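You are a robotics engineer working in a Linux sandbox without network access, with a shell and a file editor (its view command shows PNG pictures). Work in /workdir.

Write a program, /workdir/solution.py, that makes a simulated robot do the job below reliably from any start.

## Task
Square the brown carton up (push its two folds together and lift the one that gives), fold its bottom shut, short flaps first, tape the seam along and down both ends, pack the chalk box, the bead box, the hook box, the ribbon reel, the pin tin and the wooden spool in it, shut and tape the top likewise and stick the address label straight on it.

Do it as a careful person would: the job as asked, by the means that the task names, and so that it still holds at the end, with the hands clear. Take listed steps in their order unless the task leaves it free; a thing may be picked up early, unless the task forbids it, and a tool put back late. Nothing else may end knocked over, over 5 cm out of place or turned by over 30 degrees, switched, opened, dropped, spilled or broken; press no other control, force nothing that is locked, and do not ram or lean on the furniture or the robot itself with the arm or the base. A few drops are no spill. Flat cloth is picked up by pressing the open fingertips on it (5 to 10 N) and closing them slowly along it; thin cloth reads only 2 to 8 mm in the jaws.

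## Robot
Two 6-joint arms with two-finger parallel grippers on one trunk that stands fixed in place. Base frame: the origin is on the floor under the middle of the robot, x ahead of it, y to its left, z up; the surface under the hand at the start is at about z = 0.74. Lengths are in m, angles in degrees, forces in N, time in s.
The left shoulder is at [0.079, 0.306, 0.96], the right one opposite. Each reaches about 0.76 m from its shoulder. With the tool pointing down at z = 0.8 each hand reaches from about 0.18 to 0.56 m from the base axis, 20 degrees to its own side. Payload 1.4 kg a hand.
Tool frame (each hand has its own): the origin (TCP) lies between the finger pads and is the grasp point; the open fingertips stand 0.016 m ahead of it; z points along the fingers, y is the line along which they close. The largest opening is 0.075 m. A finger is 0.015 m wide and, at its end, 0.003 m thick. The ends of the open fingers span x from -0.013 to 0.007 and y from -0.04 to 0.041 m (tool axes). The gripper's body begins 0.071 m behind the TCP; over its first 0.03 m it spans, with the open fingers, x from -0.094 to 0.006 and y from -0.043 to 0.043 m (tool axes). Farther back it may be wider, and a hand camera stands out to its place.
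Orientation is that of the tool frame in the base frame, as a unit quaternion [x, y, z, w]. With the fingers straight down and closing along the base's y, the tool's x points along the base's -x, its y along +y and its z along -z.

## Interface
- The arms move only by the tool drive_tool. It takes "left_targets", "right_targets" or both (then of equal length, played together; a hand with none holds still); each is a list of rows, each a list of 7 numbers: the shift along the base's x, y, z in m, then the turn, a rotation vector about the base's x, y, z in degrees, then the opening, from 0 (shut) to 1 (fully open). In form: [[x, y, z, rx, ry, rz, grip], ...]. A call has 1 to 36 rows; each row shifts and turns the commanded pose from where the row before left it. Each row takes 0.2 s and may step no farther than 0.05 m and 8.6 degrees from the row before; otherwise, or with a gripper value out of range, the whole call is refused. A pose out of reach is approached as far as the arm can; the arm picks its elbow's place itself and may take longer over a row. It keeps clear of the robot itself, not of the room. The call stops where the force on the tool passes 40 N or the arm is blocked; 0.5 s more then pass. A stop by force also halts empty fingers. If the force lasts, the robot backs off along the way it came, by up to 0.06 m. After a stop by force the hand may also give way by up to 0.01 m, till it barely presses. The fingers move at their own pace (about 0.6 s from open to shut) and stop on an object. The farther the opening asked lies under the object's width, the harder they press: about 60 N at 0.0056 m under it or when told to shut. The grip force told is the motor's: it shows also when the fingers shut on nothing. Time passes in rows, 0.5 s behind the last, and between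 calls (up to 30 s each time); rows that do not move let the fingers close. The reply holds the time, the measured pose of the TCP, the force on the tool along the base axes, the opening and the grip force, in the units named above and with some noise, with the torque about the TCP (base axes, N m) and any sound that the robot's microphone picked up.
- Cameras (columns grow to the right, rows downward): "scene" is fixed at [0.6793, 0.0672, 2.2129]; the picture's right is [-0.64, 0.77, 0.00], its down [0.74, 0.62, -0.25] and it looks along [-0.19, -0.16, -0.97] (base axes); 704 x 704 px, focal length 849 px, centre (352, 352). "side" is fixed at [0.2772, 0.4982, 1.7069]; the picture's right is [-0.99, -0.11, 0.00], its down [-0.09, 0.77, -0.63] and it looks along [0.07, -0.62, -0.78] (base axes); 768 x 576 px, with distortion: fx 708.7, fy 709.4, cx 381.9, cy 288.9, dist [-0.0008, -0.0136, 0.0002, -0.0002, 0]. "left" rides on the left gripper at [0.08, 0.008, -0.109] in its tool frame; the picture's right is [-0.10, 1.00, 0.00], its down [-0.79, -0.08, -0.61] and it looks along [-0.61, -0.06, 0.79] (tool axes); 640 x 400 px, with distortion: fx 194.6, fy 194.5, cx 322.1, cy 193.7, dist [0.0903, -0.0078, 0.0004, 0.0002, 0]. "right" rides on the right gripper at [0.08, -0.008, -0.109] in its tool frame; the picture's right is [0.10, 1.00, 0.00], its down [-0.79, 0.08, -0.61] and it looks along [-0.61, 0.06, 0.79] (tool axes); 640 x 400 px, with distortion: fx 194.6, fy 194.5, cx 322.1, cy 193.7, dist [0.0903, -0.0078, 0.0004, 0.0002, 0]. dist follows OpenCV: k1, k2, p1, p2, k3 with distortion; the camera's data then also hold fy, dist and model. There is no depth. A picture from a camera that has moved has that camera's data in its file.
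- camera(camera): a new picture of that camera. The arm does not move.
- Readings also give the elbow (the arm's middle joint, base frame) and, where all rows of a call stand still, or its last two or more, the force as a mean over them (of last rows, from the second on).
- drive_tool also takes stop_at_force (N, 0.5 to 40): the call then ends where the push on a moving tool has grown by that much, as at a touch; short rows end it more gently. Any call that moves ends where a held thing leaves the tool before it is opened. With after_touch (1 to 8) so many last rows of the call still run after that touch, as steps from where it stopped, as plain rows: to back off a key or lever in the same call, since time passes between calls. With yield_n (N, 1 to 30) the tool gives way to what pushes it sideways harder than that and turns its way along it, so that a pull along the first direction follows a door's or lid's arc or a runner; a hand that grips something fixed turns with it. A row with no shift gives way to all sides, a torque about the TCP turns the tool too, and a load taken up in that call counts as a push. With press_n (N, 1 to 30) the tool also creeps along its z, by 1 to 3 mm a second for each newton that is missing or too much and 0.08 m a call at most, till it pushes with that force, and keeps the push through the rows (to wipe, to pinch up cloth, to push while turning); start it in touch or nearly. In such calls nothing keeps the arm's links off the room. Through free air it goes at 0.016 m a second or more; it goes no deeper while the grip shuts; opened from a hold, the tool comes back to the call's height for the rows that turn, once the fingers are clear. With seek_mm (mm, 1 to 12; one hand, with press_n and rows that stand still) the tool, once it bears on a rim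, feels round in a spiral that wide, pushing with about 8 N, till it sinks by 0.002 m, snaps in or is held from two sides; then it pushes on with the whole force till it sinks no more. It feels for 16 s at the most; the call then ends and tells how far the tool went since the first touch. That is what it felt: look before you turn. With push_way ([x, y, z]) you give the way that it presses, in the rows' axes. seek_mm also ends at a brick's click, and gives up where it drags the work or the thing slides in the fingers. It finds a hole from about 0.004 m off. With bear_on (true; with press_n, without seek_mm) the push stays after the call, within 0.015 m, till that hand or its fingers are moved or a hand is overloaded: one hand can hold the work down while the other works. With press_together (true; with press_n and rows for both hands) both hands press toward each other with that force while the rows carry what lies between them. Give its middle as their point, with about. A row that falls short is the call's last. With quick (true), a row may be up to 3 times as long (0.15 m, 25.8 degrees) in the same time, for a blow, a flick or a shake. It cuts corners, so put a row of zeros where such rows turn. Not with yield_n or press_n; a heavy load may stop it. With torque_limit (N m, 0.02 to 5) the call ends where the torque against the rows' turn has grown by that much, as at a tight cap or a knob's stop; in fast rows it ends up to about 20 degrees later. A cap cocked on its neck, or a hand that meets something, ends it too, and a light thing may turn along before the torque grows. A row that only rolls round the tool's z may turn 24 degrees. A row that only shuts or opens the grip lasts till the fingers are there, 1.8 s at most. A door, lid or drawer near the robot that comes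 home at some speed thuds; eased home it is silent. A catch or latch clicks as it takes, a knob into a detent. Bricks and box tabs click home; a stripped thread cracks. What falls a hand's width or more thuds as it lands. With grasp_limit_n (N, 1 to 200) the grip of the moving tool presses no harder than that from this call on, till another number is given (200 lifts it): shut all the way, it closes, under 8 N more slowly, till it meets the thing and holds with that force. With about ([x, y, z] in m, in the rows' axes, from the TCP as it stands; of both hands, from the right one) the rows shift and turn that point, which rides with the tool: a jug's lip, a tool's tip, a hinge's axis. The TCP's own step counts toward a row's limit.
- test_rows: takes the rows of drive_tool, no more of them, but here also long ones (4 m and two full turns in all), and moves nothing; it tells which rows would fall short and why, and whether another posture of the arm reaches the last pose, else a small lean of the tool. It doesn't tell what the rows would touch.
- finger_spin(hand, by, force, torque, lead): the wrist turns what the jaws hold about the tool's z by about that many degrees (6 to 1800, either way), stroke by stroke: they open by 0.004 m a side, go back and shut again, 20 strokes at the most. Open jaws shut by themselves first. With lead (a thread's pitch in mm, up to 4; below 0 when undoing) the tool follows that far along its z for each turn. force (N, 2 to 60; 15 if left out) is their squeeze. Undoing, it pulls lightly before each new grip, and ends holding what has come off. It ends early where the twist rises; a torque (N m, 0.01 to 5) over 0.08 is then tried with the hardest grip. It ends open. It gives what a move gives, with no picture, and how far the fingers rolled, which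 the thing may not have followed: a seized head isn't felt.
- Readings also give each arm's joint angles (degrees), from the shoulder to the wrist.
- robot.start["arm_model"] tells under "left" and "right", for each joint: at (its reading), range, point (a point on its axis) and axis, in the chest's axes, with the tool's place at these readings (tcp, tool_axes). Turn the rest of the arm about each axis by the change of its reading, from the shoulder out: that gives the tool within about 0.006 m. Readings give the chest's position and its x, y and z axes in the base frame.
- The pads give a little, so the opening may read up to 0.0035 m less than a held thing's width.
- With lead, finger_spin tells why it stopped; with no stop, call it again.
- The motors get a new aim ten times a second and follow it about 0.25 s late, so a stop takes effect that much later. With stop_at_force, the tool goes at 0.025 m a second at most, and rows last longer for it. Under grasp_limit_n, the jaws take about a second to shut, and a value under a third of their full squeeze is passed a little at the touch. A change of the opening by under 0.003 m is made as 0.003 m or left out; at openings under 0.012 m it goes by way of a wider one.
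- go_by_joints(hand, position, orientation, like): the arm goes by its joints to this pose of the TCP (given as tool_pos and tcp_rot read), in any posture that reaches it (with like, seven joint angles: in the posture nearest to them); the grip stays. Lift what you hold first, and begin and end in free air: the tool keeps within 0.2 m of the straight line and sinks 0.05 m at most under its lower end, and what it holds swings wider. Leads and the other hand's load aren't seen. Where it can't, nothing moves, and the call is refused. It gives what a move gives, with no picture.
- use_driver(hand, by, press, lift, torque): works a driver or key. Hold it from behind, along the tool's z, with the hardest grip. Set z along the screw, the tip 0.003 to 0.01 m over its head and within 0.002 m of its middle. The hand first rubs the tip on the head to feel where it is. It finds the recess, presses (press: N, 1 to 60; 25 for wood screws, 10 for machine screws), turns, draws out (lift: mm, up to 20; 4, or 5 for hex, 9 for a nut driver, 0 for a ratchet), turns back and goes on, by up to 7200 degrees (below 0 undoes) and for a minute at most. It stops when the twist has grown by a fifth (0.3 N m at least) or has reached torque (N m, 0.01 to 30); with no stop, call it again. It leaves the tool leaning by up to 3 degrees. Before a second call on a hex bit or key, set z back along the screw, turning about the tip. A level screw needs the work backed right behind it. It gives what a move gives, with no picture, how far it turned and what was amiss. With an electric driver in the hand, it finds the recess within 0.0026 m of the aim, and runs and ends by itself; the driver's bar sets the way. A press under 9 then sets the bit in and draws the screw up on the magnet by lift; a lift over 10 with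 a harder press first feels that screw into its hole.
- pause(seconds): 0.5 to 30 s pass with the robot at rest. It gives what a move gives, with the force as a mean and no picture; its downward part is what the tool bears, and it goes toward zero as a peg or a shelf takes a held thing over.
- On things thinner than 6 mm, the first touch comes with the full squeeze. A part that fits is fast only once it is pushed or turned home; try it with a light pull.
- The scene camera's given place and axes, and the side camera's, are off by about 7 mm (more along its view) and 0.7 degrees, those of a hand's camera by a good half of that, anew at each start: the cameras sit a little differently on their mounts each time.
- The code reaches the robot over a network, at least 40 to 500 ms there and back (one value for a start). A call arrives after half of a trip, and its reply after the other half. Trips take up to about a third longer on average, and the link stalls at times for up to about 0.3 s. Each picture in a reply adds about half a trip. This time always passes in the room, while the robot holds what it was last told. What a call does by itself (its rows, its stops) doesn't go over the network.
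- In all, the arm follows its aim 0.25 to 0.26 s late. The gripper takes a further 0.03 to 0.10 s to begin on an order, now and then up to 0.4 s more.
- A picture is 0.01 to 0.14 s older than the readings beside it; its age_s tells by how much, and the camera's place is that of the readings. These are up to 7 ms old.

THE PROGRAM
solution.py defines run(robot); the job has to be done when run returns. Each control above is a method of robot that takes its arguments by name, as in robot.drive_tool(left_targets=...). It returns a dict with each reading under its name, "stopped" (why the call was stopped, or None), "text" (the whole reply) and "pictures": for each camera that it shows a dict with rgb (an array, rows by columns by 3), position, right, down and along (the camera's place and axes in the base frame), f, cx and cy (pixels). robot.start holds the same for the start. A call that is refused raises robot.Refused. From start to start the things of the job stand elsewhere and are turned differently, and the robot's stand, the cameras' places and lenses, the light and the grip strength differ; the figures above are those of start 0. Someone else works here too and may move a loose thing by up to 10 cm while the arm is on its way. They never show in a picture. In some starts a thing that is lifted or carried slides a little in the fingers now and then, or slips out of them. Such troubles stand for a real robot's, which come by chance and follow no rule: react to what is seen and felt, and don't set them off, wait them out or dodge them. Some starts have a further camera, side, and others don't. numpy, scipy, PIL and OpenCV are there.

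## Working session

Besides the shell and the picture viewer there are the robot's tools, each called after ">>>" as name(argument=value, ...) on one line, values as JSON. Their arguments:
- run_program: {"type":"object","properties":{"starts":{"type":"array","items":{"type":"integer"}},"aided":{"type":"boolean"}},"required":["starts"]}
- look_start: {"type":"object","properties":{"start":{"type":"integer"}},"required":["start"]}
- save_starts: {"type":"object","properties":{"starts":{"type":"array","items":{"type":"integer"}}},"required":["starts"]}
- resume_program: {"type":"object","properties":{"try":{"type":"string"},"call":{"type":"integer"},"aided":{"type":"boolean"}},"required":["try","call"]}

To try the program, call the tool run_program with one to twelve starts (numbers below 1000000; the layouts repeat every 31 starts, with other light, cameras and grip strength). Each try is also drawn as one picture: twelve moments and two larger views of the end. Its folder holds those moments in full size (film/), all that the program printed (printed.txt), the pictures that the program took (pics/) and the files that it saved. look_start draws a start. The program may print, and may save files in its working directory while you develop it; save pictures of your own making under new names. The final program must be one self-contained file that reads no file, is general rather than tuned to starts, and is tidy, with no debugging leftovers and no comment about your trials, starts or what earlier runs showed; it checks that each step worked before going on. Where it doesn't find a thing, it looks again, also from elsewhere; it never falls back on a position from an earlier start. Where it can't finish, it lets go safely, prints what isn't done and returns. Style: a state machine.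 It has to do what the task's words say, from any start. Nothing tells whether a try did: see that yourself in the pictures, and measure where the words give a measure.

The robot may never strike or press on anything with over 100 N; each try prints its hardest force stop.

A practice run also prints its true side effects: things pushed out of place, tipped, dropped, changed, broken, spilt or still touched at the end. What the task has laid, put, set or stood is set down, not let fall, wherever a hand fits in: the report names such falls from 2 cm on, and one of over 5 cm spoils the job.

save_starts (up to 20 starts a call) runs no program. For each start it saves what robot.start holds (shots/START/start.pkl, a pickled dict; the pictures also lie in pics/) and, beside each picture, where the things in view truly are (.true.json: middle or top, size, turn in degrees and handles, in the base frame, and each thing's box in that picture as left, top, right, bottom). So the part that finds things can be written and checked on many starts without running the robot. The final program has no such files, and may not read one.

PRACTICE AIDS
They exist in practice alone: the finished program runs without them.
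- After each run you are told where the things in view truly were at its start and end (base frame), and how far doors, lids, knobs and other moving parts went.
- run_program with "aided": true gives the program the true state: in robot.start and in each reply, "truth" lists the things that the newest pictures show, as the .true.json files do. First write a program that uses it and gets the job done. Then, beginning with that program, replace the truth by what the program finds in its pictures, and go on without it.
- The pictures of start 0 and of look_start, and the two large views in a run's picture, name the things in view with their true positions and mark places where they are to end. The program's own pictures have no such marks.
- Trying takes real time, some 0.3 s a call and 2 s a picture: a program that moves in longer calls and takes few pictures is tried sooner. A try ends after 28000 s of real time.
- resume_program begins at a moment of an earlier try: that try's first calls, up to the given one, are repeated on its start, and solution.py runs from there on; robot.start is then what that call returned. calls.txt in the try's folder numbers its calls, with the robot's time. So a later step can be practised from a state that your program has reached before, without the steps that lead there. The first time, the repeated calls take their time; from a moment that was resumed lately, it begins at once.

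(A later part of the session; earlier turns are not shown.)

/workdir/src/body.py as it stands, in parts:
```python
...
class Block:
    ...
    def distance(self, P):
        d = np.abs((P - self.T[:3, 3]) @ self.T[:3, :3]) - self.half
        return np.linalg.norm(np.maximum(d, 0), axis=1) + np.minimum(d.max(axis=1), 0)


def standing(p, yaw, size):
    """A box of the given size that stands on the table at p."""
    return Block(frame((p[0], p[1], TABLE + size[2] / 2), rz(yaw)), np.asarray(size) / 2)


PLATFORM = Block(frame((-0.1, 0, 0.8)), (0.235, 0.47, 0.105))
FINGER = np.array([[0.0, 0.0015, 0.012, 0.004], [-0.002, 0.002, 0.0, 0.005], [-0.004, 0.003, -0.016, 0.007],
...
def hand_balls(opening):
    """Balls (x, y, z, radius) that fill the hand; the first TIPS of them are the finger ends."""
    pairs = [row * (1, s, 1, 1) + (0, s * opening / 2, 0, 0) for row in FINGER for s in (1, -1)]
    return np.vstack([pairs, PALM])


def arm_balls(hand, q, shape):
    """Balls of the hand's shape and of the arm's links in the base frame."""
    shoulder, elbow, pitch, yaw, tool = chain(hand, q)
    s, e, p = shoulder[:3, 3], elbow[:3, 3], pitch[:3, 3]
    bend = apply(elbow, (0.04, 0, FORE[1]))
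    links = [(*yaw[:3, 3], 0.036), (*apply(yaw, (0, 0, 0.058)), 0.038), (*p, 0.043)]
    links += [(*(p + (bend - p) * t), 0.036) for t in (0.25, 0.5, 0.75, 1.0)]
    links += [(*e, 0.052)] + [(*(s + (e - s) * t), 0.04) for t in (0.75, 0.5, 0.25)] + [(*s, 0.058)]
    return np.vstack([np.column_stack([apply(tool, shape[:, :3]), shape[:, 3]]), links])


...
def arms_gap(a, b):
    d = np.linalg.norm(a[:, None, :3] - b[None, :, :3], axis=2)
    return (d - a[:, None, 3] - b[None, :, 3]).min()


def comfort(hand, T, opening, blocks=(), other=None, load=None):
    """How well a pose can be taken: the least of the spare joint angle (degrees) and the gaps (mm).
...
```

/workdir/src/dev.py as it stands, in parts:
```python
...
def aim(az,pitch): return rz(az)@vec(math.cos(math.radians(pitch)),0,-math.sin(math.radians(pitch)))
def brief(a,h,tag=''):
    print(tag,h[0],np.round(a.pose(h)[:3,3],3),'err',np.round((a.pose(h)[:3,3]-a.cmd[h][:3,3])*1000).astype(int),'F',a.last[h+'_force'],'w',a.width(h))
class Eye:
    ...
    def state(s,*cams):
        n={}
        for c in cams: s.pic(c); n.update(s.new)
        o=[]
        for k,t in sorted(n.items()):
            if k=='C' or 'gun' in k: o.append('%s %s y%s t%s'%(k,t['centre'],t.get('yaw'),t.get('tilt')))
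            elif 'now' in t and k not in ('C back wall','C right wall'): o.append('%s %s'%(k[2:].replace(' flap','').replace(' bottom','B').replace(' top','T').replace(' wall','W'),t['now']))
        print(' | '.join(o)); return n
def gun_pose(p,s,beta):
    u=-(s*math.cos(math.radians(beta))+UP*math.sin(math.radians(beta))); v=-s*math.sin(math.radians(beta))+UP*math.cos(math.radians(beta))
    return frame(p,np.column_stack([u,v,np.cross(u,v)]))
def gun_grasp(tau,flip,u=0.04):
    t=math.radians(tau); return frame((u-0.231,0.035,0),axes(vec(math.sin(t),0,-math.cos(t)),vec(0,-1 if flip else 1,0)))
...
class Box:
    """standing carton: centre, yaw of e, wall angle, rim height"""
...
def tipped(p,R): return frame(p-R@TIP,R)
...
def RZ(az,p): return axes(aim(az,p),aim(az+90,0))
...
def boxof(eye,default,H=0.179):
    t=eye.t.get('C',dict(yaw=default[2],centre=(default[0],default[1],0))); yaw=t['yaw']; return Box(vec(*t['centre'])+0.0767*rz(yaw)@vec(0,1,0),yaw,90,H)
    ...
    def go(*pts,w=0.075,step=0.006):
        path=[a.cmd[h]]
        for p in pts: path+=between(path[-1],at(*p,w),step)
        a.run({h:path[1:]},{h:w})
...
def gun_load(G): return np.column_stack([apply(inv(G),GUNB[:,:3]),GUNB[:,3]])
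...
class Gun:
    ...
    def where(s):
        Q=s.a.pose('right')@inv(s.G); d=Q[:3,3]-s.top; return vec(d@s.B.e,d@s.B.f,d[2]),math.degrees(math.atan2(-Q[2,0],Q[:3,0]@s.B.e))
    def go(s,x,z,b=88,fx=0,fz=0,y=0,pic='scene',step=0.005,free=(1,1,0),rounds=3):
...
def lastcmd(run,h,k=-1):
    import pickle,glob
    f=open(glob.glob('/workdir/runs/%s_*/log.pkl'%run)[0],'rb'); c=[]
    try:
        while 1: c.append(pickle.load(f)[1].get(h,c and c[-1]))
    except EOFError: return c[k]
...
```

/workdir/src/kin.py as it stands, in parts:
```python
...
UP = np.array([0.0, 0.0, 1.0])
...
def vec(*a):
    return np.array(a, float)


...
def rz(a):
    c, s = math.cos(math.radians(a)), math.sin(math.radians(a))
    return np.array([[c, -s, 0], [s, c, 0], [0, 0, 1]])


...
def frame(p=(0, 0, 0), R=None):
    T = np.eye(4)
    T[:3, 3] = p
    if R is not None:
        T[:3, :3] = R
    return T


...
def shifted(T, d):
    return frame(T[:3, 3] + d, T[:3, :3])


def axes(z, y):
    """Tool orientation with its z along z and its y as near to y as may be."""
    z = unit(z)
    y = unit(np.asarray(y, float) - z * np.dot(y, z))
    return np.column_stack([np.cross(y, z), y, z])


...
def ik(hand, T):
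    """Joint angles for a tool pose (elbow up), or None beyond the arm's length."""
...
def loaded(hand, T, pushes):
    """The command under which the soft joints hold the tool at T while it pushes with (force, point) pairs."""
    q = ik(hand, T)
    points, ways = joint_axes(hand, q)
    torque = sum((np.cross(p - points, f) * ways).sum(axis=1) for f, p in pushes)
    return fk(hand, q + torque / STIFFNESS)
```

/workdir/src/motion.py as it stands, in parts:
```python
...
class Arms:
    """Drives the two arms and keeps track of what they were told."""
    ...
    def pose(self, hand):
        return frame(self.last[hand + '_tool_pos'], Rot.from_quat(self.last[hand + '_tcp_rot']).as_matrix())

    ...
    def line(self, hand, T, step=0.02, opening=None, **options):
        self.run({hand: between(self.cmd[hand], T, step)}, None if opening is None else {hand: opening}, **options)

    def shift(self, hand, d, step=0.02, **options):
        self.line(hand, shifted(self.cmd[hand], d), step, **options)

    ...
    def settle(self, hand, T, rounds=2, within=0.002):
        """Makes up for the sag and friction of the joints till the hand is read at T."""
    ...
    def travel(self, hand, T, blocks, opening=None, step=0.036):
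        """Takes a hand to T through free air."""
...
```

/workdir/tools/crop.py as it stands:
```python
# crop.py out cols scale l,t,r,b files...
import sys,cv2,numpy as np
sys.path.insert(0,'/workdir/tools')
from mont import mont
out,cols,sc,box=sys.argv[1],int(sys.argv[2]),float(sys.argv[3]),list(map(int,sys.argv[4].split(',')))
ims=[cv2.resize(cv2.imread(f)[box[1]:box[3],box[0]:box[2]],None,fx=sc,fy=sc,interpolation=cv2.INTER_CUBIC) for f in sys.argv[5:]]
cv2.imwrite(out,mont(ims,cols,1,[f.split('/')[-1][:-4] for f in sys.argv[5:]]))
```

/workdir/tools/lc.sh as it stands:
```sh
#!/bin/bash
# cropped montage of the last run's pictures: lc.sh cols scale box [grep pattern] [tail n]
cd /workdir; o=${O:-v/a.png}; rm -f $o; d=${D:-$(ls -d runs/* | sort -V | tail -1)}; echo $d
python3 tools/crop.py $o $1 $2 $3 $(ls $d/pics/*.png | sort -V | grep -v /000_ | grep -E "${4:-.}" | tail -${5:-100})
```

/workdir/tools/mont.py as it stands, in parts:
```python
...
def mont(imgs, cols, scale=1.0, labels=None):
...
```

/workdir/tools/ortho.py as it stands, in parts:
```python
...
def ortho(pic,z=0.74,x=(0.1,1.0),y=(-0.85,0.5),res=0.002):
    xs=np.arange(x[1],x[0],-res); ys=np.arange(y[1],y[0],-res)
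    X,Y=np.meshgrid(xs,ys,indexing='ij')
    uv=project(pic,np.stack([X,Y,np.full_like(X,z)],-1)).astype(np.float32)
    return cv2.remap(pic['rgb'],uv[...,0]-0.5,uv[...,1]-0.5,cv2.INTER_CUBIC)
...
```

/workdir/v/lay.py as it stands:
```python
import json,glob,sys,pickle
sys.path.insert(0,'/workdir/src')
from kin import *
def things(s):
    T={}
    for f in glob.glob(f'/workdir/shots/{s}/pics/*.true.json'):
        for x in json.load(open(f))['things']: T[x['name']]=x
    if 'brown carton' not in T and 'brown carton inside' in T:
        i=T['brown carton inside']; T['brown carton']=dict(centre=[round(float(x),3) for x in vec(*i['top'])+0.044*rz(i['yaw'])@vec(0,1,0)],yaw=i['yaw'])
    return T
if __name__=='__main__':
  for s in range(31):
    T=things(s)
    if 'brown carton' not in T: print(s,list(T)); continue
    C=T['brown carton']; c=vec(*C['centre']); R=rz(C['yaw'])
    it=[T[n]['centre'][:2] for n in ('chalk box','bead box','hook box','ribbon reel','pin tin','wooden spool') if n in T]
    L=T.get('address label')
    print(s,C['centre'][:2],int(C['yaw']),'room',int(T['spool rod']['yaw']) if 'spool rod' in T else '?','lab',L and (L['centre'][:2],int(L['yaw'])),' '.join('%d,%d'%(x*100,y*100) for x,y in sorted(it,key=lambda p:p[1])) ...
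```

```bash
cd /workdir; cp runs/063_start16/cal[23].pkl v/; sed -i "s#open('/workdir/v/cal_arms.pkl'#open(sys.argv[1]#" v/cal.py; python3 v/cal.py v/cal2.pkl; cat > v/cal3.py <<'E'
import sys,re,pickle; sys.path.insert(0,'/workdir/src')
from dev import *
from collections import Counter,defaultdict
D=pickle.load(open('/workdir/v/cal3.pkl','rb'))
names=['f%d'%(i//2) for i in range(18)]+['palm']*6+['motor1','motor2','br1','br2','br3','cam','yaw','yawm','pitch','fo1','fo2','fo3','fo4','elbow','u1','u2','u3','sh']
res=defaultdict(list); why=Counter()
for Q,t in D:
    h=list(Q)[0]
    m=re.findall(r'\(row (\d+): ([^;]*);',t)
    k,w=min((int(a),b) for a,b in m) if m else (-1,'none'); why[w]+=1
    b=arm_balls(h,Q[h][k],hand_balls(0.02)); o=b[:-9]
    d=PLATFORM.distance(o[:,:3])-o[:,3]; i=d.argmin(); s=arms_gap(o,b[-3:])
    if d[i]<s: res[w[-12:],'plat',names[i]].append((round(d[i]*1000),*np.round(o[i,:3]*100).astype(int).tolist()))
    else: res[w[-12:],'self'].append(round(s*1000))
print(why)
for k,v in sorted(res.items()): print(k,len(v),sorted(v)[::-1][:7])
E
python3 v/cal3.py
```

```text
Counter({'the arm would meet the other arm': 141, 'none': 16, "the arm would meet the robot's body": 3})
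('fo4', 'palm') [4, 6, 11, 12, 13, 19, 21, 28, 30, 36]
('f0', 'fo4') [11, 23, 35]
('f8', 'fo3') [13, 16, 26, 33]
('f0', 'fo1') [2, 3, 7, 8, 10, 11, 11, 18, 18, 31]
('fo4', 'pitch') [25, 30]
('fo3', 'palm') [-6, 0, 26]
('f1', 'fo4') [25]
('f0', 'fo3') [1, 5, 8, 8, 11, 12, 12, 18, 21, 23]
('cam', 'fo3') [-15, 2, 17, 23]
('f7', 'pitch') [22]
('palm', 'pitch') [-10, -5, 0, 2, 4, 4, 9, 11, 12, 21]
('cam', 'pitch') [-22, -21, -21, -17, -15, -11, -3, 1, 20]
('f2', 'fo1') [20]
('f3', 'fo4') [20]
('f4', 'pitch') [19]
('fo1', 'palm') [14, 18]
('f2', 'fo4') [18]
('f2', 'fo2') [17]
('fo3', 'yaw') [15]
('f4', 'fo2') [15]
('f0', 'yawm') [14]
('f8', 'pitch') [12]
('pitch', 'yawm') [11]
('f5', 'fo3') [4, 11]
('fo2', 'yawm') [-9, 10]
('f5', 'fo1') [10]
('f2', 'pitch') [9]
('f1', 'yawm') [9]
('f0', 'fo2') [0, 0, 0, 3, 4, 7, 8]
('f3', 'pitch') [6, 6, 8]
('cam', 'fo1') [-11, -3, 8]
('f0', 'pitch') [2, 4, 5, 5, 6, 6, 7, 7, 7, 8, 8, 8, 8, 8]
('f1', 'fo3') [8]
('f3', 'fo3') [8]
('fo2', 'palm') [1, 2, 4, 4, 5, 7]
('f3', 'yawm') [1, 3, 6]
('f1', 'pitch') [4, 6]
('elbow', 'yawm') [6]
('f2', 'fo3') [6]
('fo4', 'yaw') [6]
('cam', 'fo4') [-5, 4, 5, 5]
('fo3', 'yawm') [4]
('f5', 'pitch') [4]
('f3', 'fo2') [3]
('motor2', 'pitch') [0]
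('cam', 'fo2') [-11, -3]
('elbow', 'f8') [-6]
('br2', 'fo2') [-10]
Counter({"the arm would meet the robot's body": 150, 'none': 50})
('none', 'plat', 'cam') 31 [(-20, 14, 14, 87), (-20, 14, 11, 89), (-20, 14, 3, 88), (-20, 12, 4, 91), (-20, 12, -20, 91), (-21, 14, 8, 89), (-21, 14, 0, 88)]
('none', 'plat', 'f0') 11 [(-20, 11, -39, 89), (-20, 9, 7, 89), (-20, 0, -19, 89), (-21, 10, 10, 89), (-22, 12, 9, 88), (-22, 12, 0, 89), (-22, 12, -12, 89)]
('none', 'plat', 'f8') 3 [(-22, 12, 15, 89), (-22, 12, 0, 88), (-25, 12, -9, 89)]
('none', 'self') 5 [-20, -20, -21, -22, -23]
("robot's body", 'plat', 'cam') 41 [(23, 15, -8, 95), (22, 19, -2, 89), (22, 18, -17, 92), (20, 15, -3, 95), (18, 9, 9, 95), (13, 10, -2, 95), (11, 17, 40, 92)]
("robot's body", 'plat', 'f0') 80 [(31, 17, -7, 85), (30, 17, 23, 83), (30, 17, 16, 82), (30, 17, -3, 85), (30, 17, -10, 83), (30, 17, -12, 84), (29, 17, 15, 85)]
("robot's body", 'plat', 'f2') 1 [(-9, 13, -10, 89)]
("robot's body", 'plat', 'f7') 1 [(-17, 13, 12, 90)]
("robot's body", 'plat', 'palm') 8 [(24, 18, -12, 88), (21, 18, 6, 87), (21, 18, -15, 83), (17, 17, 16, 90), (16, 17, -4, 89), (1, 15, -11, 92), (-7, 15, 4, 89)]
("robot's body", 'plat', 'pitch') 2 [(15, 19, -2, 89), (-20, 15, 5, 92)]
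("robot's body", 'plat', 'yaw') 2 [(14, 16, -13, 95), (0, 17, 16, 92)]
("robot's body", 'self') 15 [27, 6, 4, 0, -1, -6, -11]
```

```bash
cd /workdir; python3 - <<'E'
s=open('src/body.py').read()
s=s.replace("[(*(p + (bend - p) * t), 0.036) for t in (0.25, 0.5, 0.75, 1.0)]","[(*(p + (bend - p) * t), r) for t, r in ((0.25, 0.042), (0.5, 0.044), (0.75, 0.058), (1.0, 0.07))]")
s=s.replace("(0.235, 0.47, 0.105)","(0.255, 0.47, 0.115)")
open('src/body.py','w').write(s)
E
cat > v/t9.py <<'E'
import sys; sys.path.insert(0,'src')
from dev import *
ITEMS=[standing((0.4,0.2),0,(0.6,0.6,0.045))]
def gpath(B,tau,sel):
    top=B.c+UP*B.H; G=gun_grasp(tau,1,0.04); out=[]
    for x,z,b in sel:
        T=gun_pose(top+x*B.e+z*UP,-B.e,b)@G; out.append((T,gun_load(G)))
    return out
FIRST=[(0.15,-0.06,88),(0.13,0.02,88),(0.05,0.02,88)]; LAST=[(-0.03,0.02,75),(-0.13,0.02,50),(-0.145,0.0,40),(-0.135,-0.06,40),(-0.14,-0.06,62)]
def gc(B,tau,S):
    return min(comfort('right',T,0.022,[standing(B.c,B.yaw,(0.227,0.157,B.H))]) for T,l in gpath(B,tau,S))
def paddle(B,x,y,daz,sg,px,p=10):
    R=axes(aim(B.yaw+daz,p),sg*UP); return frame(B.c+UP*B.H+x*B.e+y*B.f-R@vec(px,-sg*0.043,-0.075),R)
def oth(B,tau,S): return np.vstack([arm_balls('right',ik('right',T),np.vstack([hand_balls(0.022),l])) for T,l in gpath(B,tau,S)])
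def tiphold(B,tau):
    o=oth(B,tau,LAST)
    return max((round(comfort('left',tipped(B.c+UP*B.H+x*B.e+0.06*B.f,RZ(B.yaw+daz,p)@rz(r)),0.0,ITEMS+[standing(B.c,B.yaw,(0.227,0.157,B.H-0.02))],o)),x,daz,p,r) for x in (-0.08,-0.03) for daz in (-75,-60,-45,-30) for p in (15,30) for r in (0,-40,40))
def pad0(B,tau):
    o=oth(B,tau,FIRST)
    return max((round(comfort('left',paddle(B,-0.07,0,daz,sg,-0.044),0.0,ITEMS,o)),daz,sg) for daz in (-15,0,15) for sg in (1,-1))
for H in (0.179,0.107):
  for c in [(0.38,-0.29),(0.48,-0.28),(0.38,-0.18),(0.47,-0.18),(0.56,-0.18),(0.4,-0.08),(0.5,-0.08)]:
    for yaw in (-75,-60,-45,-30):
        B=Box(c,yaw,90,H); g=gc(B,25,FIRST),gc(B,25,LAST)
        if min(g)>0: print(H,c,yaw,'gun',np.round(g),'pad',pad0(B,25),'tip',tiphold(B,25))
E
python3 v/t9.py
```

```text
0.179 (0.38, -0.29) -75 gun [42. 18.] pad (27, 15, 1) tip (-35, -0.08, -30, 15, -40)
0.179 (0.38, -0.29) -60 gun [33. 21.] pad (27, 15, 1) tip (25, -0.08, -45, 15, -40)
0.179 (0.48, -0.28) -75 gun [50. 29.] pad (26, 15, 1) tip (-50, -0.08, -30, 15, 40)
0.179 (0.48, -0.28) -60 gun [38. 38.] pad (27, 15, 1) tip (4, -0.08, -30, 15, -40)
0.179 (0.38, -0.18) -75 gun [50. 16.] pad (27, 15, 1) tip (-31, -0.03, -45, 30, 40)
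0.179 (0.38, -0.18) -60 gun [46. 20.] pad (27, 15, 1) tip (7, -0.08, -60, 15, -40)
0.179 (0.38, -0.18) -45 gun [37. 24.] pad (27, 15, 1) tip (26, -0.08, -75, 30, 0)
0.179 (0.38, -0.18) -30 gun [27.  7.] pad (27, 15, 1) tip (26, -0.08, -60, 15, 40)
0.179 (0.47, -0.18) -75 gun [63. 23.] pad (27, -15, -1) tip (-31, -0.03, -30, 15, 0)
0.179 (0.47, -0.18) -60 gun [50. 30.] pad (27, 15, 1) tip (-27, -0.08, -30, 15, -40)
0.179 (0.47, -0.18) -45 gun [32. 37.] pad (27, 15, 1) tip (25, -0.08, -45, 15, -40)
0.179 (0.56, -0.18) -75 gun [47. 30.] pad (25, -15, -1) tip (-120, -0.03, -30, 30, 40)
0.179 (0.56, -0.18) -60 gun [20. 41.] pad (27, 15, 1) tip (-34, -0.08, -30, 15, -40)
0.179 (0.4, -0.08) -60 gun [60. 21.] pad (27, 15, 1) tip (-28, -0.08, -30, 15, -40)
0.179 (0.4, -0.08) -45 gun [49. 27.] pad (27, 15, 1) tip (23, -0.08, -45, 15, 0)
0.179 (0.4, -0.08) -30 gun [39. 35.] pad (27, 15, 1) tip (26, -0.08, -60, 15, 40)
0.179 (0.5, -0.08) -60 gun [52. 30.] pad (27, 15, 1) tip (-31, -0.03, -45, 30, 40)
0.179 (0.5, -0.08) -45 gun [27. 40.] pad (27, 15, 1) tip (6, -0.08, -60, 15, -40)
0.107 (0.48, -0.28) -75 gun [50. 29.] pad (26, 15, 1) tip (-57, -0.08, -30, 15, 40)
0.107 (0.48, -0.28) -60 gun [39. 30.] pad (27, 15, 1) tip (0, -0.08, -30, 15, -40)
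0.107 (0.48, -0.28) -45 gun [31.  9.] pad (27, 15, 1) tip (23, -0.08, -45, 30, -40)
0.107 (0.47, -0.18) -75 gun [53. 23.] pad (27, -15, -1) tip (-70, -0.08, -30, 15, 40)
0.107 (0.47, -0.18) -60 gun [50. 27.] pad (27, 15, 1) tip (-10, -0.08, -45, 15, 40)
0.107 (0.47, -0.18) -45 gun [39.  2.] pad (27, 15, 1) tip (25, -0.08, -60, 30, -40)
0.107 (0.56, -0.18) -75 gun [65. 30.] pad (25, -15, -1) tip (-120, -0.03, -30, 30, 40)
0.107 (0.56, -0.18) -60 gun [46. 41.] pad (27, 15, 1) tip (-42, -0.08, -30, 15, -40)
0.107 (0.56, -0.18) -45 gun [ 7. 36.] pad (27, 15, 1) tip (14, -0.08, -30, 30, -40)
0.107 (0.5, -0.08) -60 gun [62. 30.] pad (27, 15, 1) tip (-31, -0.03, -45, 30, 40)
0.107 (0.5, -0.08) -45 gun [49. 32.] pad (27, 15, 1) tip (8, -0.08, -45, 30, -40)
0.107 (0.5, -0.08) -30 gun [19. 19.] pad (27, 15, 1) tip (26, -0.08, -75, 30, 0)
```

```bash
cd /workdir; python3 v/lay.py; cat tools/ortho.py tools/mont.py
```

```text
0 [0.423, -0.264] -107 room ? lab ([0.65, -0.001], -119) 30,-10 37,-7 29,0 47,2 29,8 38,10
1 [0.524, -0.201] -98 room ? lab ([0.739, 0.013], -92) 71,-17 40,-3 48,-3 55,5 40,10 68,13
2 [0.518, -0.082] -93 room -85 lab ([0.641, 0.16], -82) 33,-8 38,8 53,9 46,11 34,16 36,24
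3 [0.465, -0.066] -91 room -91 lab ([0.651, 0.18], -91) 61,7 43,8 53,10 45,26 62,28 54,29
4 [0.462, -0.152] -56 room ? lab ([0.665, 0.027], -64) 31,-2 55,1 46,5 34,8 48,14 42,15
5 [0.447, -0.19] -91 room ? lab ([0.657, 0.072], -93) 61,-5 37,-1 50,0 33,7 53,13 39,19
6 [0.445, -0.075] -90 room ? lab ([0.687, 0.207], -105) 61,6 36,11 50,11 58,23 44,25 35,26
7 [0.423, -0.133] -100 room -90 lab ([0.507, 0.119], -94) 29,0 55,0 29,9 37,9 34,20 42,22
8 [0.489, -0.214] -65 room ? lab ([0.72, 0.041], -102) 62,-1 55,-1 48,1 61,7 39,12 61,15
9 [0.542, -0.178] -88 room ? lab ([0.678, 0.103], -85) 43,-3 50,4 58,6 42,11 34,12 52,14
10 [0.452, -0.231] -116 room ? lab ([0.655, 0.078], -94) 59,-7 50,-1 31,1 39,2 54,10 34,14
11 [0.495, -0.043] -114 room ? lab ([0.619, 0.213], -87) 63,7 51,13 32,13 42,21 52,23 57,32
12 [0.429, -0.177] -89 room ? lab ([0.661, 0.133], -88) 61,-3 42,-1 34,2 56,8 37,14 44,16
13 [0.478, -0.051] -93 room -94 lab ([0.649, 0.136], -81) 44,13 52,13 36,15 61,26 31,27 40,27
14 [0.514, -0.075] -82 room ? lab ([0.716, 0.092], -84) 67,-2 52,9 34,13 54,18 44,19 62,19
15 [0.347, -0.28] -114 room ? lab ([0.594, -0.018], -96) 51,-11 37,-8 28,-8 26,4 42,4 51,8
16 [0.431, -0.122] -86 room -86 lab ([0.594, 0.14], -86) 26,2 49,7 27,11 38,17 41,22 31,23
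17 [0.498, -0.207] -97 room ? lab ([0.755, 0.067], -95) 57,-3 68,-2 45,1 48,9 57,14 42,15
18 [0.494, -0.138] -66 room -90 lab ([0.641, 0.184], -79) 31,0 44,10 53,17 29,20 44,22 36,24
19 [0.406, -0.128] -87 room -87 lab ([0.575, 0.129], -87) 56,0 26,1 36,3 45,4 28,19 42,21
20 [0.434, -0.304] -83 room -93 lab ([0.571, 0.02], -90) 36,-14 50,-13 37,-7 45,5 33,6 25,12
21 [0.502, -0.206] -112 room ? lab ([0.681, 0.094], -77) 34,-5 63,-5 34,5 46,6 42,13 57,15
22 [0.388, -0.175] -74 room ? lab ([0.577, 0.097], -84) 57,-2 29,-1 46,3 34,7 45,12 55,20
23 [0.438, -0.199] -82 room -93 lab ([0.579, 0.086], -91) 27,-2 56,-2 35,0 41,10 50,12 32,16
24 [0.54, -0.071] -108 room -94 lab ([0.707, 0.122], -127) 36,-1 38,11 59,13 47,19 36,21 61,24
25 [0.489, -0.055] -66 room ? lab ([0.632, 0.291], -55) 68,4 58,13 45,16 35,23 48,27 40,33
26 [0.514, -0.123] -71 room -92 lab ([0.646, 0.175], -88) 38,2 67,3 47,5 40,13 56,16 42,26
27 [0.375, -0.284] -80 room ? lab ([0.486, -0.062], -85) 61,-8 27,-5 37,0 60,6 35,8 47,10
28 [0.476, -0.207] -66 room ? lab ([0.676, 0.03], -79) 66,-18 41,0 33,4 56,4 48,9 41,15
29 [0.469, -0.207] -95 room ? lab ([0.668, 0.028], -95) 52,-5 33,-5 33,2 46,8 38,9 49,14
30 [0.396, 0.016] -75 room -86 lab ([0.534, 0.233], -78) 19,3 57,8 34,19 24,20 23,28 34,31
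import pickle, numpy as np, cv2, sys, json
sys.path.insert(0,'/workdir/tools')
from mont import mont
def project(pic,P):
    P=np.asarray(P,float); d=P-np.asarray(pic['position'])
    z=d@np.asarray(pic['along']); x=d@np.asarray(pic['right'])/z; y=d@np.asarray(pic['down'])/z
    if 'dist' in pic:
        k1,k2,p1,p2,k3=pic['dist']; r2=x*x+y*y; f=1+k1*r2+k2*r2*r2+k3*r2**3
        x,y=x*f+2*p1*x*y+p2*(r2+2*x*x), y*f+p1*(r2+2*y*y)+2*p2*x*y
        bad=(r2>6)|(z<=0.005); x=np.where(bad,1e3,x)
    return np.stack([pic['cx']+pic['f']*x,pic['cy']+pic.get('fy',pic['f'])*y],-1)
def ortho(pic,z=0.74,x=(0.1,1.0),y=(-0.85,0.5),res=0.002):
    xs=np.arange(x[1],x[0],-res); ys=np.arange(y[1],y[0],-res)
    X,Y=np.meshgrid(xs,ys,indexing='ij')
    uv=project(pic,np.stack([X,Y,np.full_like(X,z)],-1)).astype(np.float32)
    return cv2.remap(pic['rgb'],uv[...,0]-0.5,uv[...,1]-0.5,cv2.INTER_CUBIC)
def loadpic(path):
    p=json.load(open(path.replace('.png','.json'))); p['rgb']=cv2.imread(path)[...,::-1].copy()
    for k in ('position','right','down','along'): p[k]=np.array(p[k])
    return p
if __name__=='__main__':
    ims=[];lab=[]
    for s in map(int,sys.argv[2:]):
        st=pickle.load(open(f'shots/{s}/start.pkl','rb'))
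        o=ortho(st['pictures']['scene'],res=0.0025)[...,::-1].copy()
        for yy in (0.306,-0.306,0):
            cv2.circle(o,(int((0.5-yy)/0.0025),int((1.0-0.1)/0.0025)-3),4,(0,255,0),-1)
        for xx in (0.3,0.5,0.7): cv2.line(o,(0,int((1-xx)/0.0025)),(12,int((1-xx)/0.0025)),(0,255,0),1)
        ims.append(o); lab.append(s)
    cv2.imwrite(sys.argv[1],mont(ims,3,1,lab))
import sys, cv2, numpy as np
def mont(imgs, cols, scale=1.0, labels=None):
    ims=[cv2.resize(i,None,fx=scale,fy=scale,interpolation=cv2.INTER_AREA if scale<1 else cv2.INTER_CUBIC) for i in imgs]
    h=max(i.shape[0] for i in ims); w=max(i.shape[1] for i in ims)
    rows=(len(ims)+cols-1)//cols
    out=np.zeros((rows*h,cols*w,3),np.uint8)
    for k,i in enumerate(ims):
        r,c=divmod(k,cols); out[r*h:r*h+i.shape[0],c*w:c*w+i.shape[1]]=i
        if labels: cv2.putText(out,str(labels[k]),(c*w+4,r*h+16),0,0.5,(0,255,255),1)
    return out
if __name__=='__main__':
    out=sys.argv[1]; cols=int(sys.argv[2]); sc=float(sys.argv[3]); fs=sys.argv[4:]
    cv2.imwrite(out,mont([cv2.imread(f) for f in fs],cols,sc,[f[-28:] for f in fs]))
```

```bash
cd /workdir; cat > v/all.py <<'E'
import sys; sys.path.insert(0,'tools')
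from ortho import *
ims=[]
for s in range(31):
    st=pickle.load(open(f'shots/{s}/start.pkl','rb')); res=0.0035
    o=ortho(st['pictures']['scene'],x=(0.1,0.95),y=(-0.85,0.4),res=res)[...,::-1].copy()
    for x in (0.3,0.4,0.5,0.6):
        for y in (-0.4,-0.3,-0.2,-0.1,0): cv2.circle(o,(int((0.4-y)/res),int((0.95-x)/res)),2 if (x,y)==(0.4,-0.2) else 1,(0,255,0),-1)
    ims.append(o)
cv2.imwrite('v/a.png',mont(ims[:30],5,1,list(range(31))))
E
python3 v/all.py
```

```text
(no output)
```

View /workdir/v/a.png

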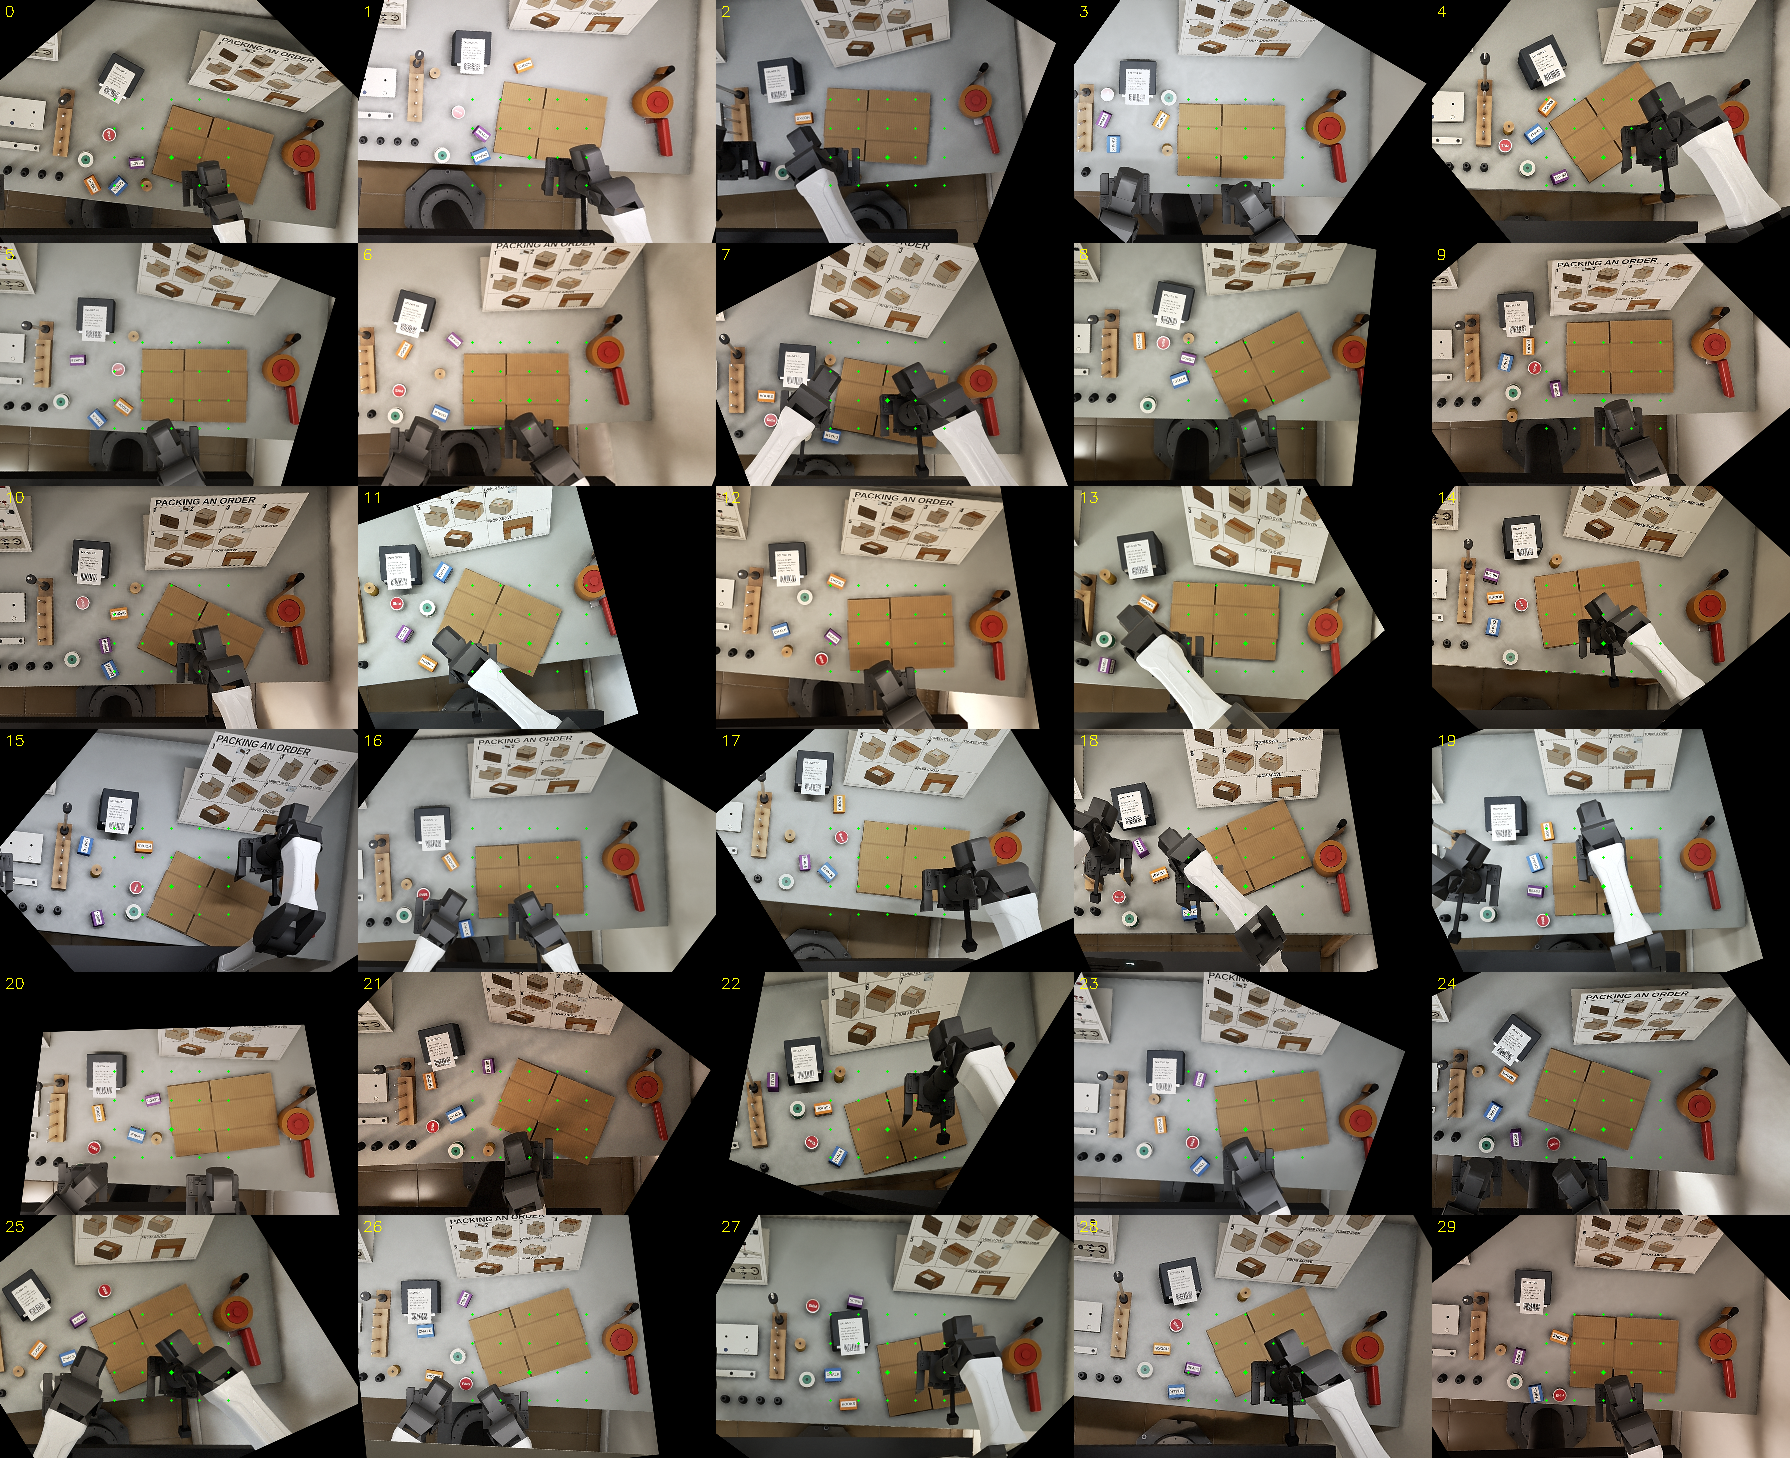

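```bash
cd /workdir; tail -3 runs/058_start16/calls.txt; cat > solution.py <<'E'
import sys; sys.path.insert(0,'/workdir/src')
from dev import *
def run(robot):
    a=Arms(robot); eye=Eye(robot); D=(0.422,-0.226,-56); h='right'; a.opening[h]=0; l='left'
    B=boxof(eye,D); g=Gun(a,B,eye); a.cmd[h]=lastcmd('058',h); a.load[h]=gun_load(g.G); a.cmd[l]=a.pose(l)
    P=dict(pic=None,y=0.003); g.off=vec(0,-0.012,0)
    g.go(-0.19,0.06,70,0,0,rounds=1,**P); g.go(0.02,0.06,70,0,0,rounds=1,**P)
    L=tipped(g.top-0.085*B.e+0.105*B.f-0.025*UP,RZ(B.yaw-42,20))
    a.travel(l,L,[standing(B.c,B.yaw,(0.227,0.157,B.H))],0); a.settle(l,L); a.shift(l,-0.05*B.f,0.008)
    for i in range(4):
        eye.state('scene'); B=boxof(eye,(0.42,-0.245,-44))
        if B.yaw>-46: break
        a.shift(l,-0.008*B.f,0.004)
    a.shift(l,0.03*B.f); a.shift(l,0.07*UP); g=Gun(a,B,eye); g.off=vec(0,-0.012,0)
    p=g.top-0.075*B.e+0.058*B.f; L=tipped(p,RZ(B.yaw-48,18)@rz(-30))
    a.line(l,shifted(L,0.045*UP)); a.settle(l,shifted(L,0.045*UP)); a.line(l,shifted(L,0.012*UP))
    a.line(l,loaded(l,shifted(L,0.012*UP),[(-15*UP,p)]),0.008); brief(a,l); eye.state('scene')
    g.go(-0.04,0.05,60,0,0,**P); g.go(-0.04,0.022,60,0,-6,**P);g.go(-0.09,0.022,52,-1,-6,**P)
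    P=dict(pic=None,y=0.003,rounds=1,free=(0,0,0))
    for x in (-0.12,-0.13,-0.14,-0.15,-0.16,-0.17,-0.18):
        g.go(x,0.02,45,-1,-4,**P); d,b=g.where()
        if d[2]<0.008 or d[0]<-0.146: break
    g.go(-0.15,-0.005,40,0,-1,**P); eye.state('left')
    g.go(-0.14,-0.005,40,3,0,**P); eye.state('left')
    g.go(-0.14,-0.03,40,3,-1,**P)
    g.go(-0.14,-0.055,40,3,-1,**P); eye.state('left')
    for b in (44,48,52,56,60,64): g.go(-0.14,-0.055,b,3,0,**P)
    eye.state('left'); g.go(-0.16,-0.05,60,0,0,**P); g.go(-0.18,0.04,65,0,0,**P); eye.state('scene','left','side')
E
python3 tools/dry.py 058
```

```text
318 539.9 s drive_tool
319 540.1 s camera
320 540.5 s cameraDRY ok 34 calls 74 s
```

>>> resume_program(try="058_start16", call=318, aided=true)

```text
start 16: the program ran to its end; ended at 621 s after 46 calls; force stops 0; side effects: np carton back bottom is still touched; np gun is still touched; picture: runs/064_start16/film.png
truly, at the start (base frame, m): brown carton middle [0.431, -0.122, 0.742], turned -86.0 degrees; chalk box middle [0.266, 0.022, 0.752], turned -166.0 degrees; brown carton inside top [0.387, -0.125, 0.818], turned -86.0 degrees; bead box middle [0.279, 0.111, 0.757], turned 15.0 degrees; hook box middle [0.496, 0.079, 0.75], turned 34.0 degrees; ribbon reel middle [0.31, 0.235, 0.754], turned 18.0 degrees; pin tin middle [0.382, 0.17, 0.753], turned -86.0 degrees; wooden spool middle [0.418, 0.228, 0.76], turned -174.0 degrees; address label middle [0.594, 0.14, 0.815], turned -86.0 degrees; brown carton left bottom flap middle [0.344, -0.093, 0.748], turned to 0.0 degrees (shut 90.0, open 0.0); brown carton front bottom flap middle [0.343, -0.128, 0.742], turned to 0.0 degrees (shut 90.0, open 0.0); spool rod middle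 [0.377, 0.305, 0.794], turned -86.0 degrees; brown carton left wall middle [0.429, -0.087, 0.748], turned to 2.0 degrees (shut 90.0, open 0.0); brown carton back bottom flap middle [0.353, -0.278, 0.751], turned to 0.0 degrees (shut 90.0, open 0.0); cone holder middle [0.284, 0.294, 0.757], turned -86.0 degrees; spool rod middle [0.418, 0.308, 0.794], turned -86.0 degrees
truly, at the end (base frame, m): brown carton middle [0.402, -0.255, 0.866], turned -45.0 degrees; chalk box middle [0.266, 0.022, 0.752], turned -166.0 degrees; brown carton inside top [0.457, -0.201, 0.911], turned -45.0 degrees; bead box middle [0.279, 0.111, 0.757], turned 15.0 degrees; hook box middle [0.496, 0.079, 0.75], turned 34.0 degrees; ribbon reel middle [0.31, 0.235, 0.754], turned 18.0 degrees; pin tin middle [0.382, 0.17, 0.753], turned -86.0 degrees; wooden spool middle [0.418, 0.228, 0.76], turned -174.0 degrees; address label middle [0.594, 0.14, 0.815], turned -86.0 degrees; red tape gun middle [0.322, -0.077, 1.113], turned -68.0 degrees; brown carton left bottom flap middle [0.405, -0.148, 0.913], turned to 89.8 degrees (shut 90.0, open 0.0); brown carton back bottom flap middle [0.484, -0.172, 0.919], turned to 87.8 degrees (shut 90.0, open 0.0); brown carton back wall middle [0.511, -0.146, 0.866], turned to 89.6 degrees (shut 90.0, open 0.0); brown carton left wall middle [0.378, -0.121, 0.866], turned to 90.4 degrees (shut 90.0, open 0.0); brown carton front bottom flap middle [0.429, -0.228, 0.917], turned to 90.1 degrees (shut 90.0, open 0.0); brown carton right bottom flap middle [0.508, -0.253, 0.912], turned to 91.4 degrees (shut 90.0, open 0.0)
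truly, parts that move: brown carton left bottom flap turns from 90 (shut) to 0 (open) degrees: 0 at the start, 0 to 90 on the way, 89.8 at the end; brown carton front bottom flap turns from 90 (shut) to 0 (open) degrees: 0 at the start, 0 to 90.3 on the way, 90.1 at the end; brown carton left wall turns from 90 (shut) to 0 (open) degrees: 2 at the start, 2 to 90.4 on the way, 90.4 at the end; brown carton back bottom flap turns from 90 (shut) to 0 (open) degrees: 0 at the start, 0 to 87.8 on the way, 87.8 at the end; brown carton back wall turns from 90 (shut) to 0 (open) degrees: 89.6 at the start, 89.6 to 89.6 on the way, 89.6 at the end; brown carton left top flap turns from 90 (shut) to 0 (open) degrees: 0 at the start, 0 to 0 on the way, 0 at the end; brown carton back top flap turns from 90 (shut) to 0 (open) degrees: 1.4 at the start, 0.9 to 1.4 on the way, 0.9 at the end; brown carton right bottom flap turns from 90 (shut) to 0 (open) degrees: 91.4 at the start, 91.4 to 91.4 on the way, 91.4 at the end
.023] b 52 off [-0.003 -0.008  0.   ] [ 0.8 -0.4 -0.4] ['heard: rip, rip, rip']
(-0.12, 0.02, 45, -1, -4) roller [-0.126  0.004  0.02 ] b 46 off [-0.003 -0.008  0.   ] [ 0.1 -0.2 -2.7] []
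(-0.13, 0.02, 45, -1, -4) roller [-0.14   0.005  0.016] b 47 off [-0.003 -0.008  0.   ] [ 0.8  0.8 -4.2] []
(-0.14, 0.02, 45, -1, -4) roller [-0.151  0.005  0.016] b 47 off [-0.003 -0.008  0.   ] [ 0.6 -0.6 -4.9] []
(-0.15, -0.005, 40, 0, -1) roller [-0.149  0.004  0.002] b 40 off [-0.003 -0.008  0.   ] [ 0.5 -0.9 -3.3] []
C [0.403, -0.254, 0.866] y-45.0 t90 | backB 87.8 | frontB 90.2 | leftB 89.9 | leftW 90.4 | rightB 91.4 | red tape gun [0.31, -0.041, 1.042] y-41.0 t87
(-0.14, -0.005, 40, 3, 0) roller [-0.132  0.003  0.008] b 38 off [-0.003 -0.008  0.   ] [-6.2 -0.4 -1. ] ['heard: rip']
C [0.403, -0.254, 0.866] y-45.0 t90 | backB 87.8 | frontB 90.2 | leftB 89.8 | leftW 90.4 | rightB 91.4 | red tape gun [0.317, -0.049, 1.046] y-41.0 t87
(-0.14, -0.03, 40, 3, -1) roller [-0.134  0.018  0.004] b 37 off [-0.003 -0.008  0.   ] [-8.7 -2.3  6.6] []
(-0.14, -0.055, 40, 3, -1) roller [-0.134  0.034 -0.001] b 36 off [-0.003 -0.008  0.   ] [-12.2  -2.1  14. ] []
C [0.403, -0.253, 0.866] y-45.0 t90 | backB 87.8 | frontB 90.1 | leftB 89.8 | leftW 90.4 | rightB 91.4 | red tape gun [0.318, -0.037, 1.041] y-44.0 t90
(-0.14, -0.055, 44, 3, 0) roller [-0.134  0.041  0.002] b 40 off [-0.003 -0.008  0.   ] [-10.7  -0.9  10.7] []
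(-0.14, -0.055, 48, 3, 0) roller [-0.134  0.045  0.004] b 44 off [-0.003 -0.008  0.   ] [-9.4 -0.2 10.8] []
(-0.14, -0.055, 52, 3, 0) roller [-0.134  0.05   0.007] b 48 off [-0.003 -0.008  0.   ] [-8.8 -0.8  9.4] []
(-0.14, -0.055, 56, 3, 0) roller [-0.133  0.054  0.009] b 53 off [-0.003 -0.008  0.   ] [-9.1 -1.  10.7] []
(-0.14, -0.055, 60, 3, 0) roller [-0.132  0.058  0.011] b 57 off [-0.003 -0.008  0.   ] [-6.4 -0.6  8.9] []
(-0.14, -0.055, 64, 3, 0) roller [-0.131  0.062  0.013] b 60 off [-0.003 -0.008  0.   ] [-6.6 -1.1  8.9] []
C [0.403, -0.253, 0.866] y-45.0 t90 | backB 87.8 | frontB 90.1 | leftB 89.8 | leftW 90.4 | rightB 91.4 | red tape gun [0.367, -0.078, 1.071] y-45.0 t90
(-0.16, -0.05, 60, 0, 0) roller [-0.154  0.009 -0.035] b 59 off [-0.003 -0.008  0.   ] [-0.2  0.5 -4.8] ['heard: snap, rip, snap']
(-0.18, 0.04, 65, 0, 0) roller [-0.172  0.005  0.052] b 64 off [-0.003 -0.008  0.   ] [ 0.4 -1.4 -6. ] []
C [0.402, -0.255, 0.866] y-45.0 t90 | backB 87.8 | frontB 90.1 | leftB 89.8 | leftW 90.4 | rightB 91.4 | red tape gun [0.322, -0.077, 1.113] y-68.0 t78
```

```bash
cd /workdir; tools/lc.sh 3 1.5 60,0,460,300 left
```

```text
runs/064_start16
```

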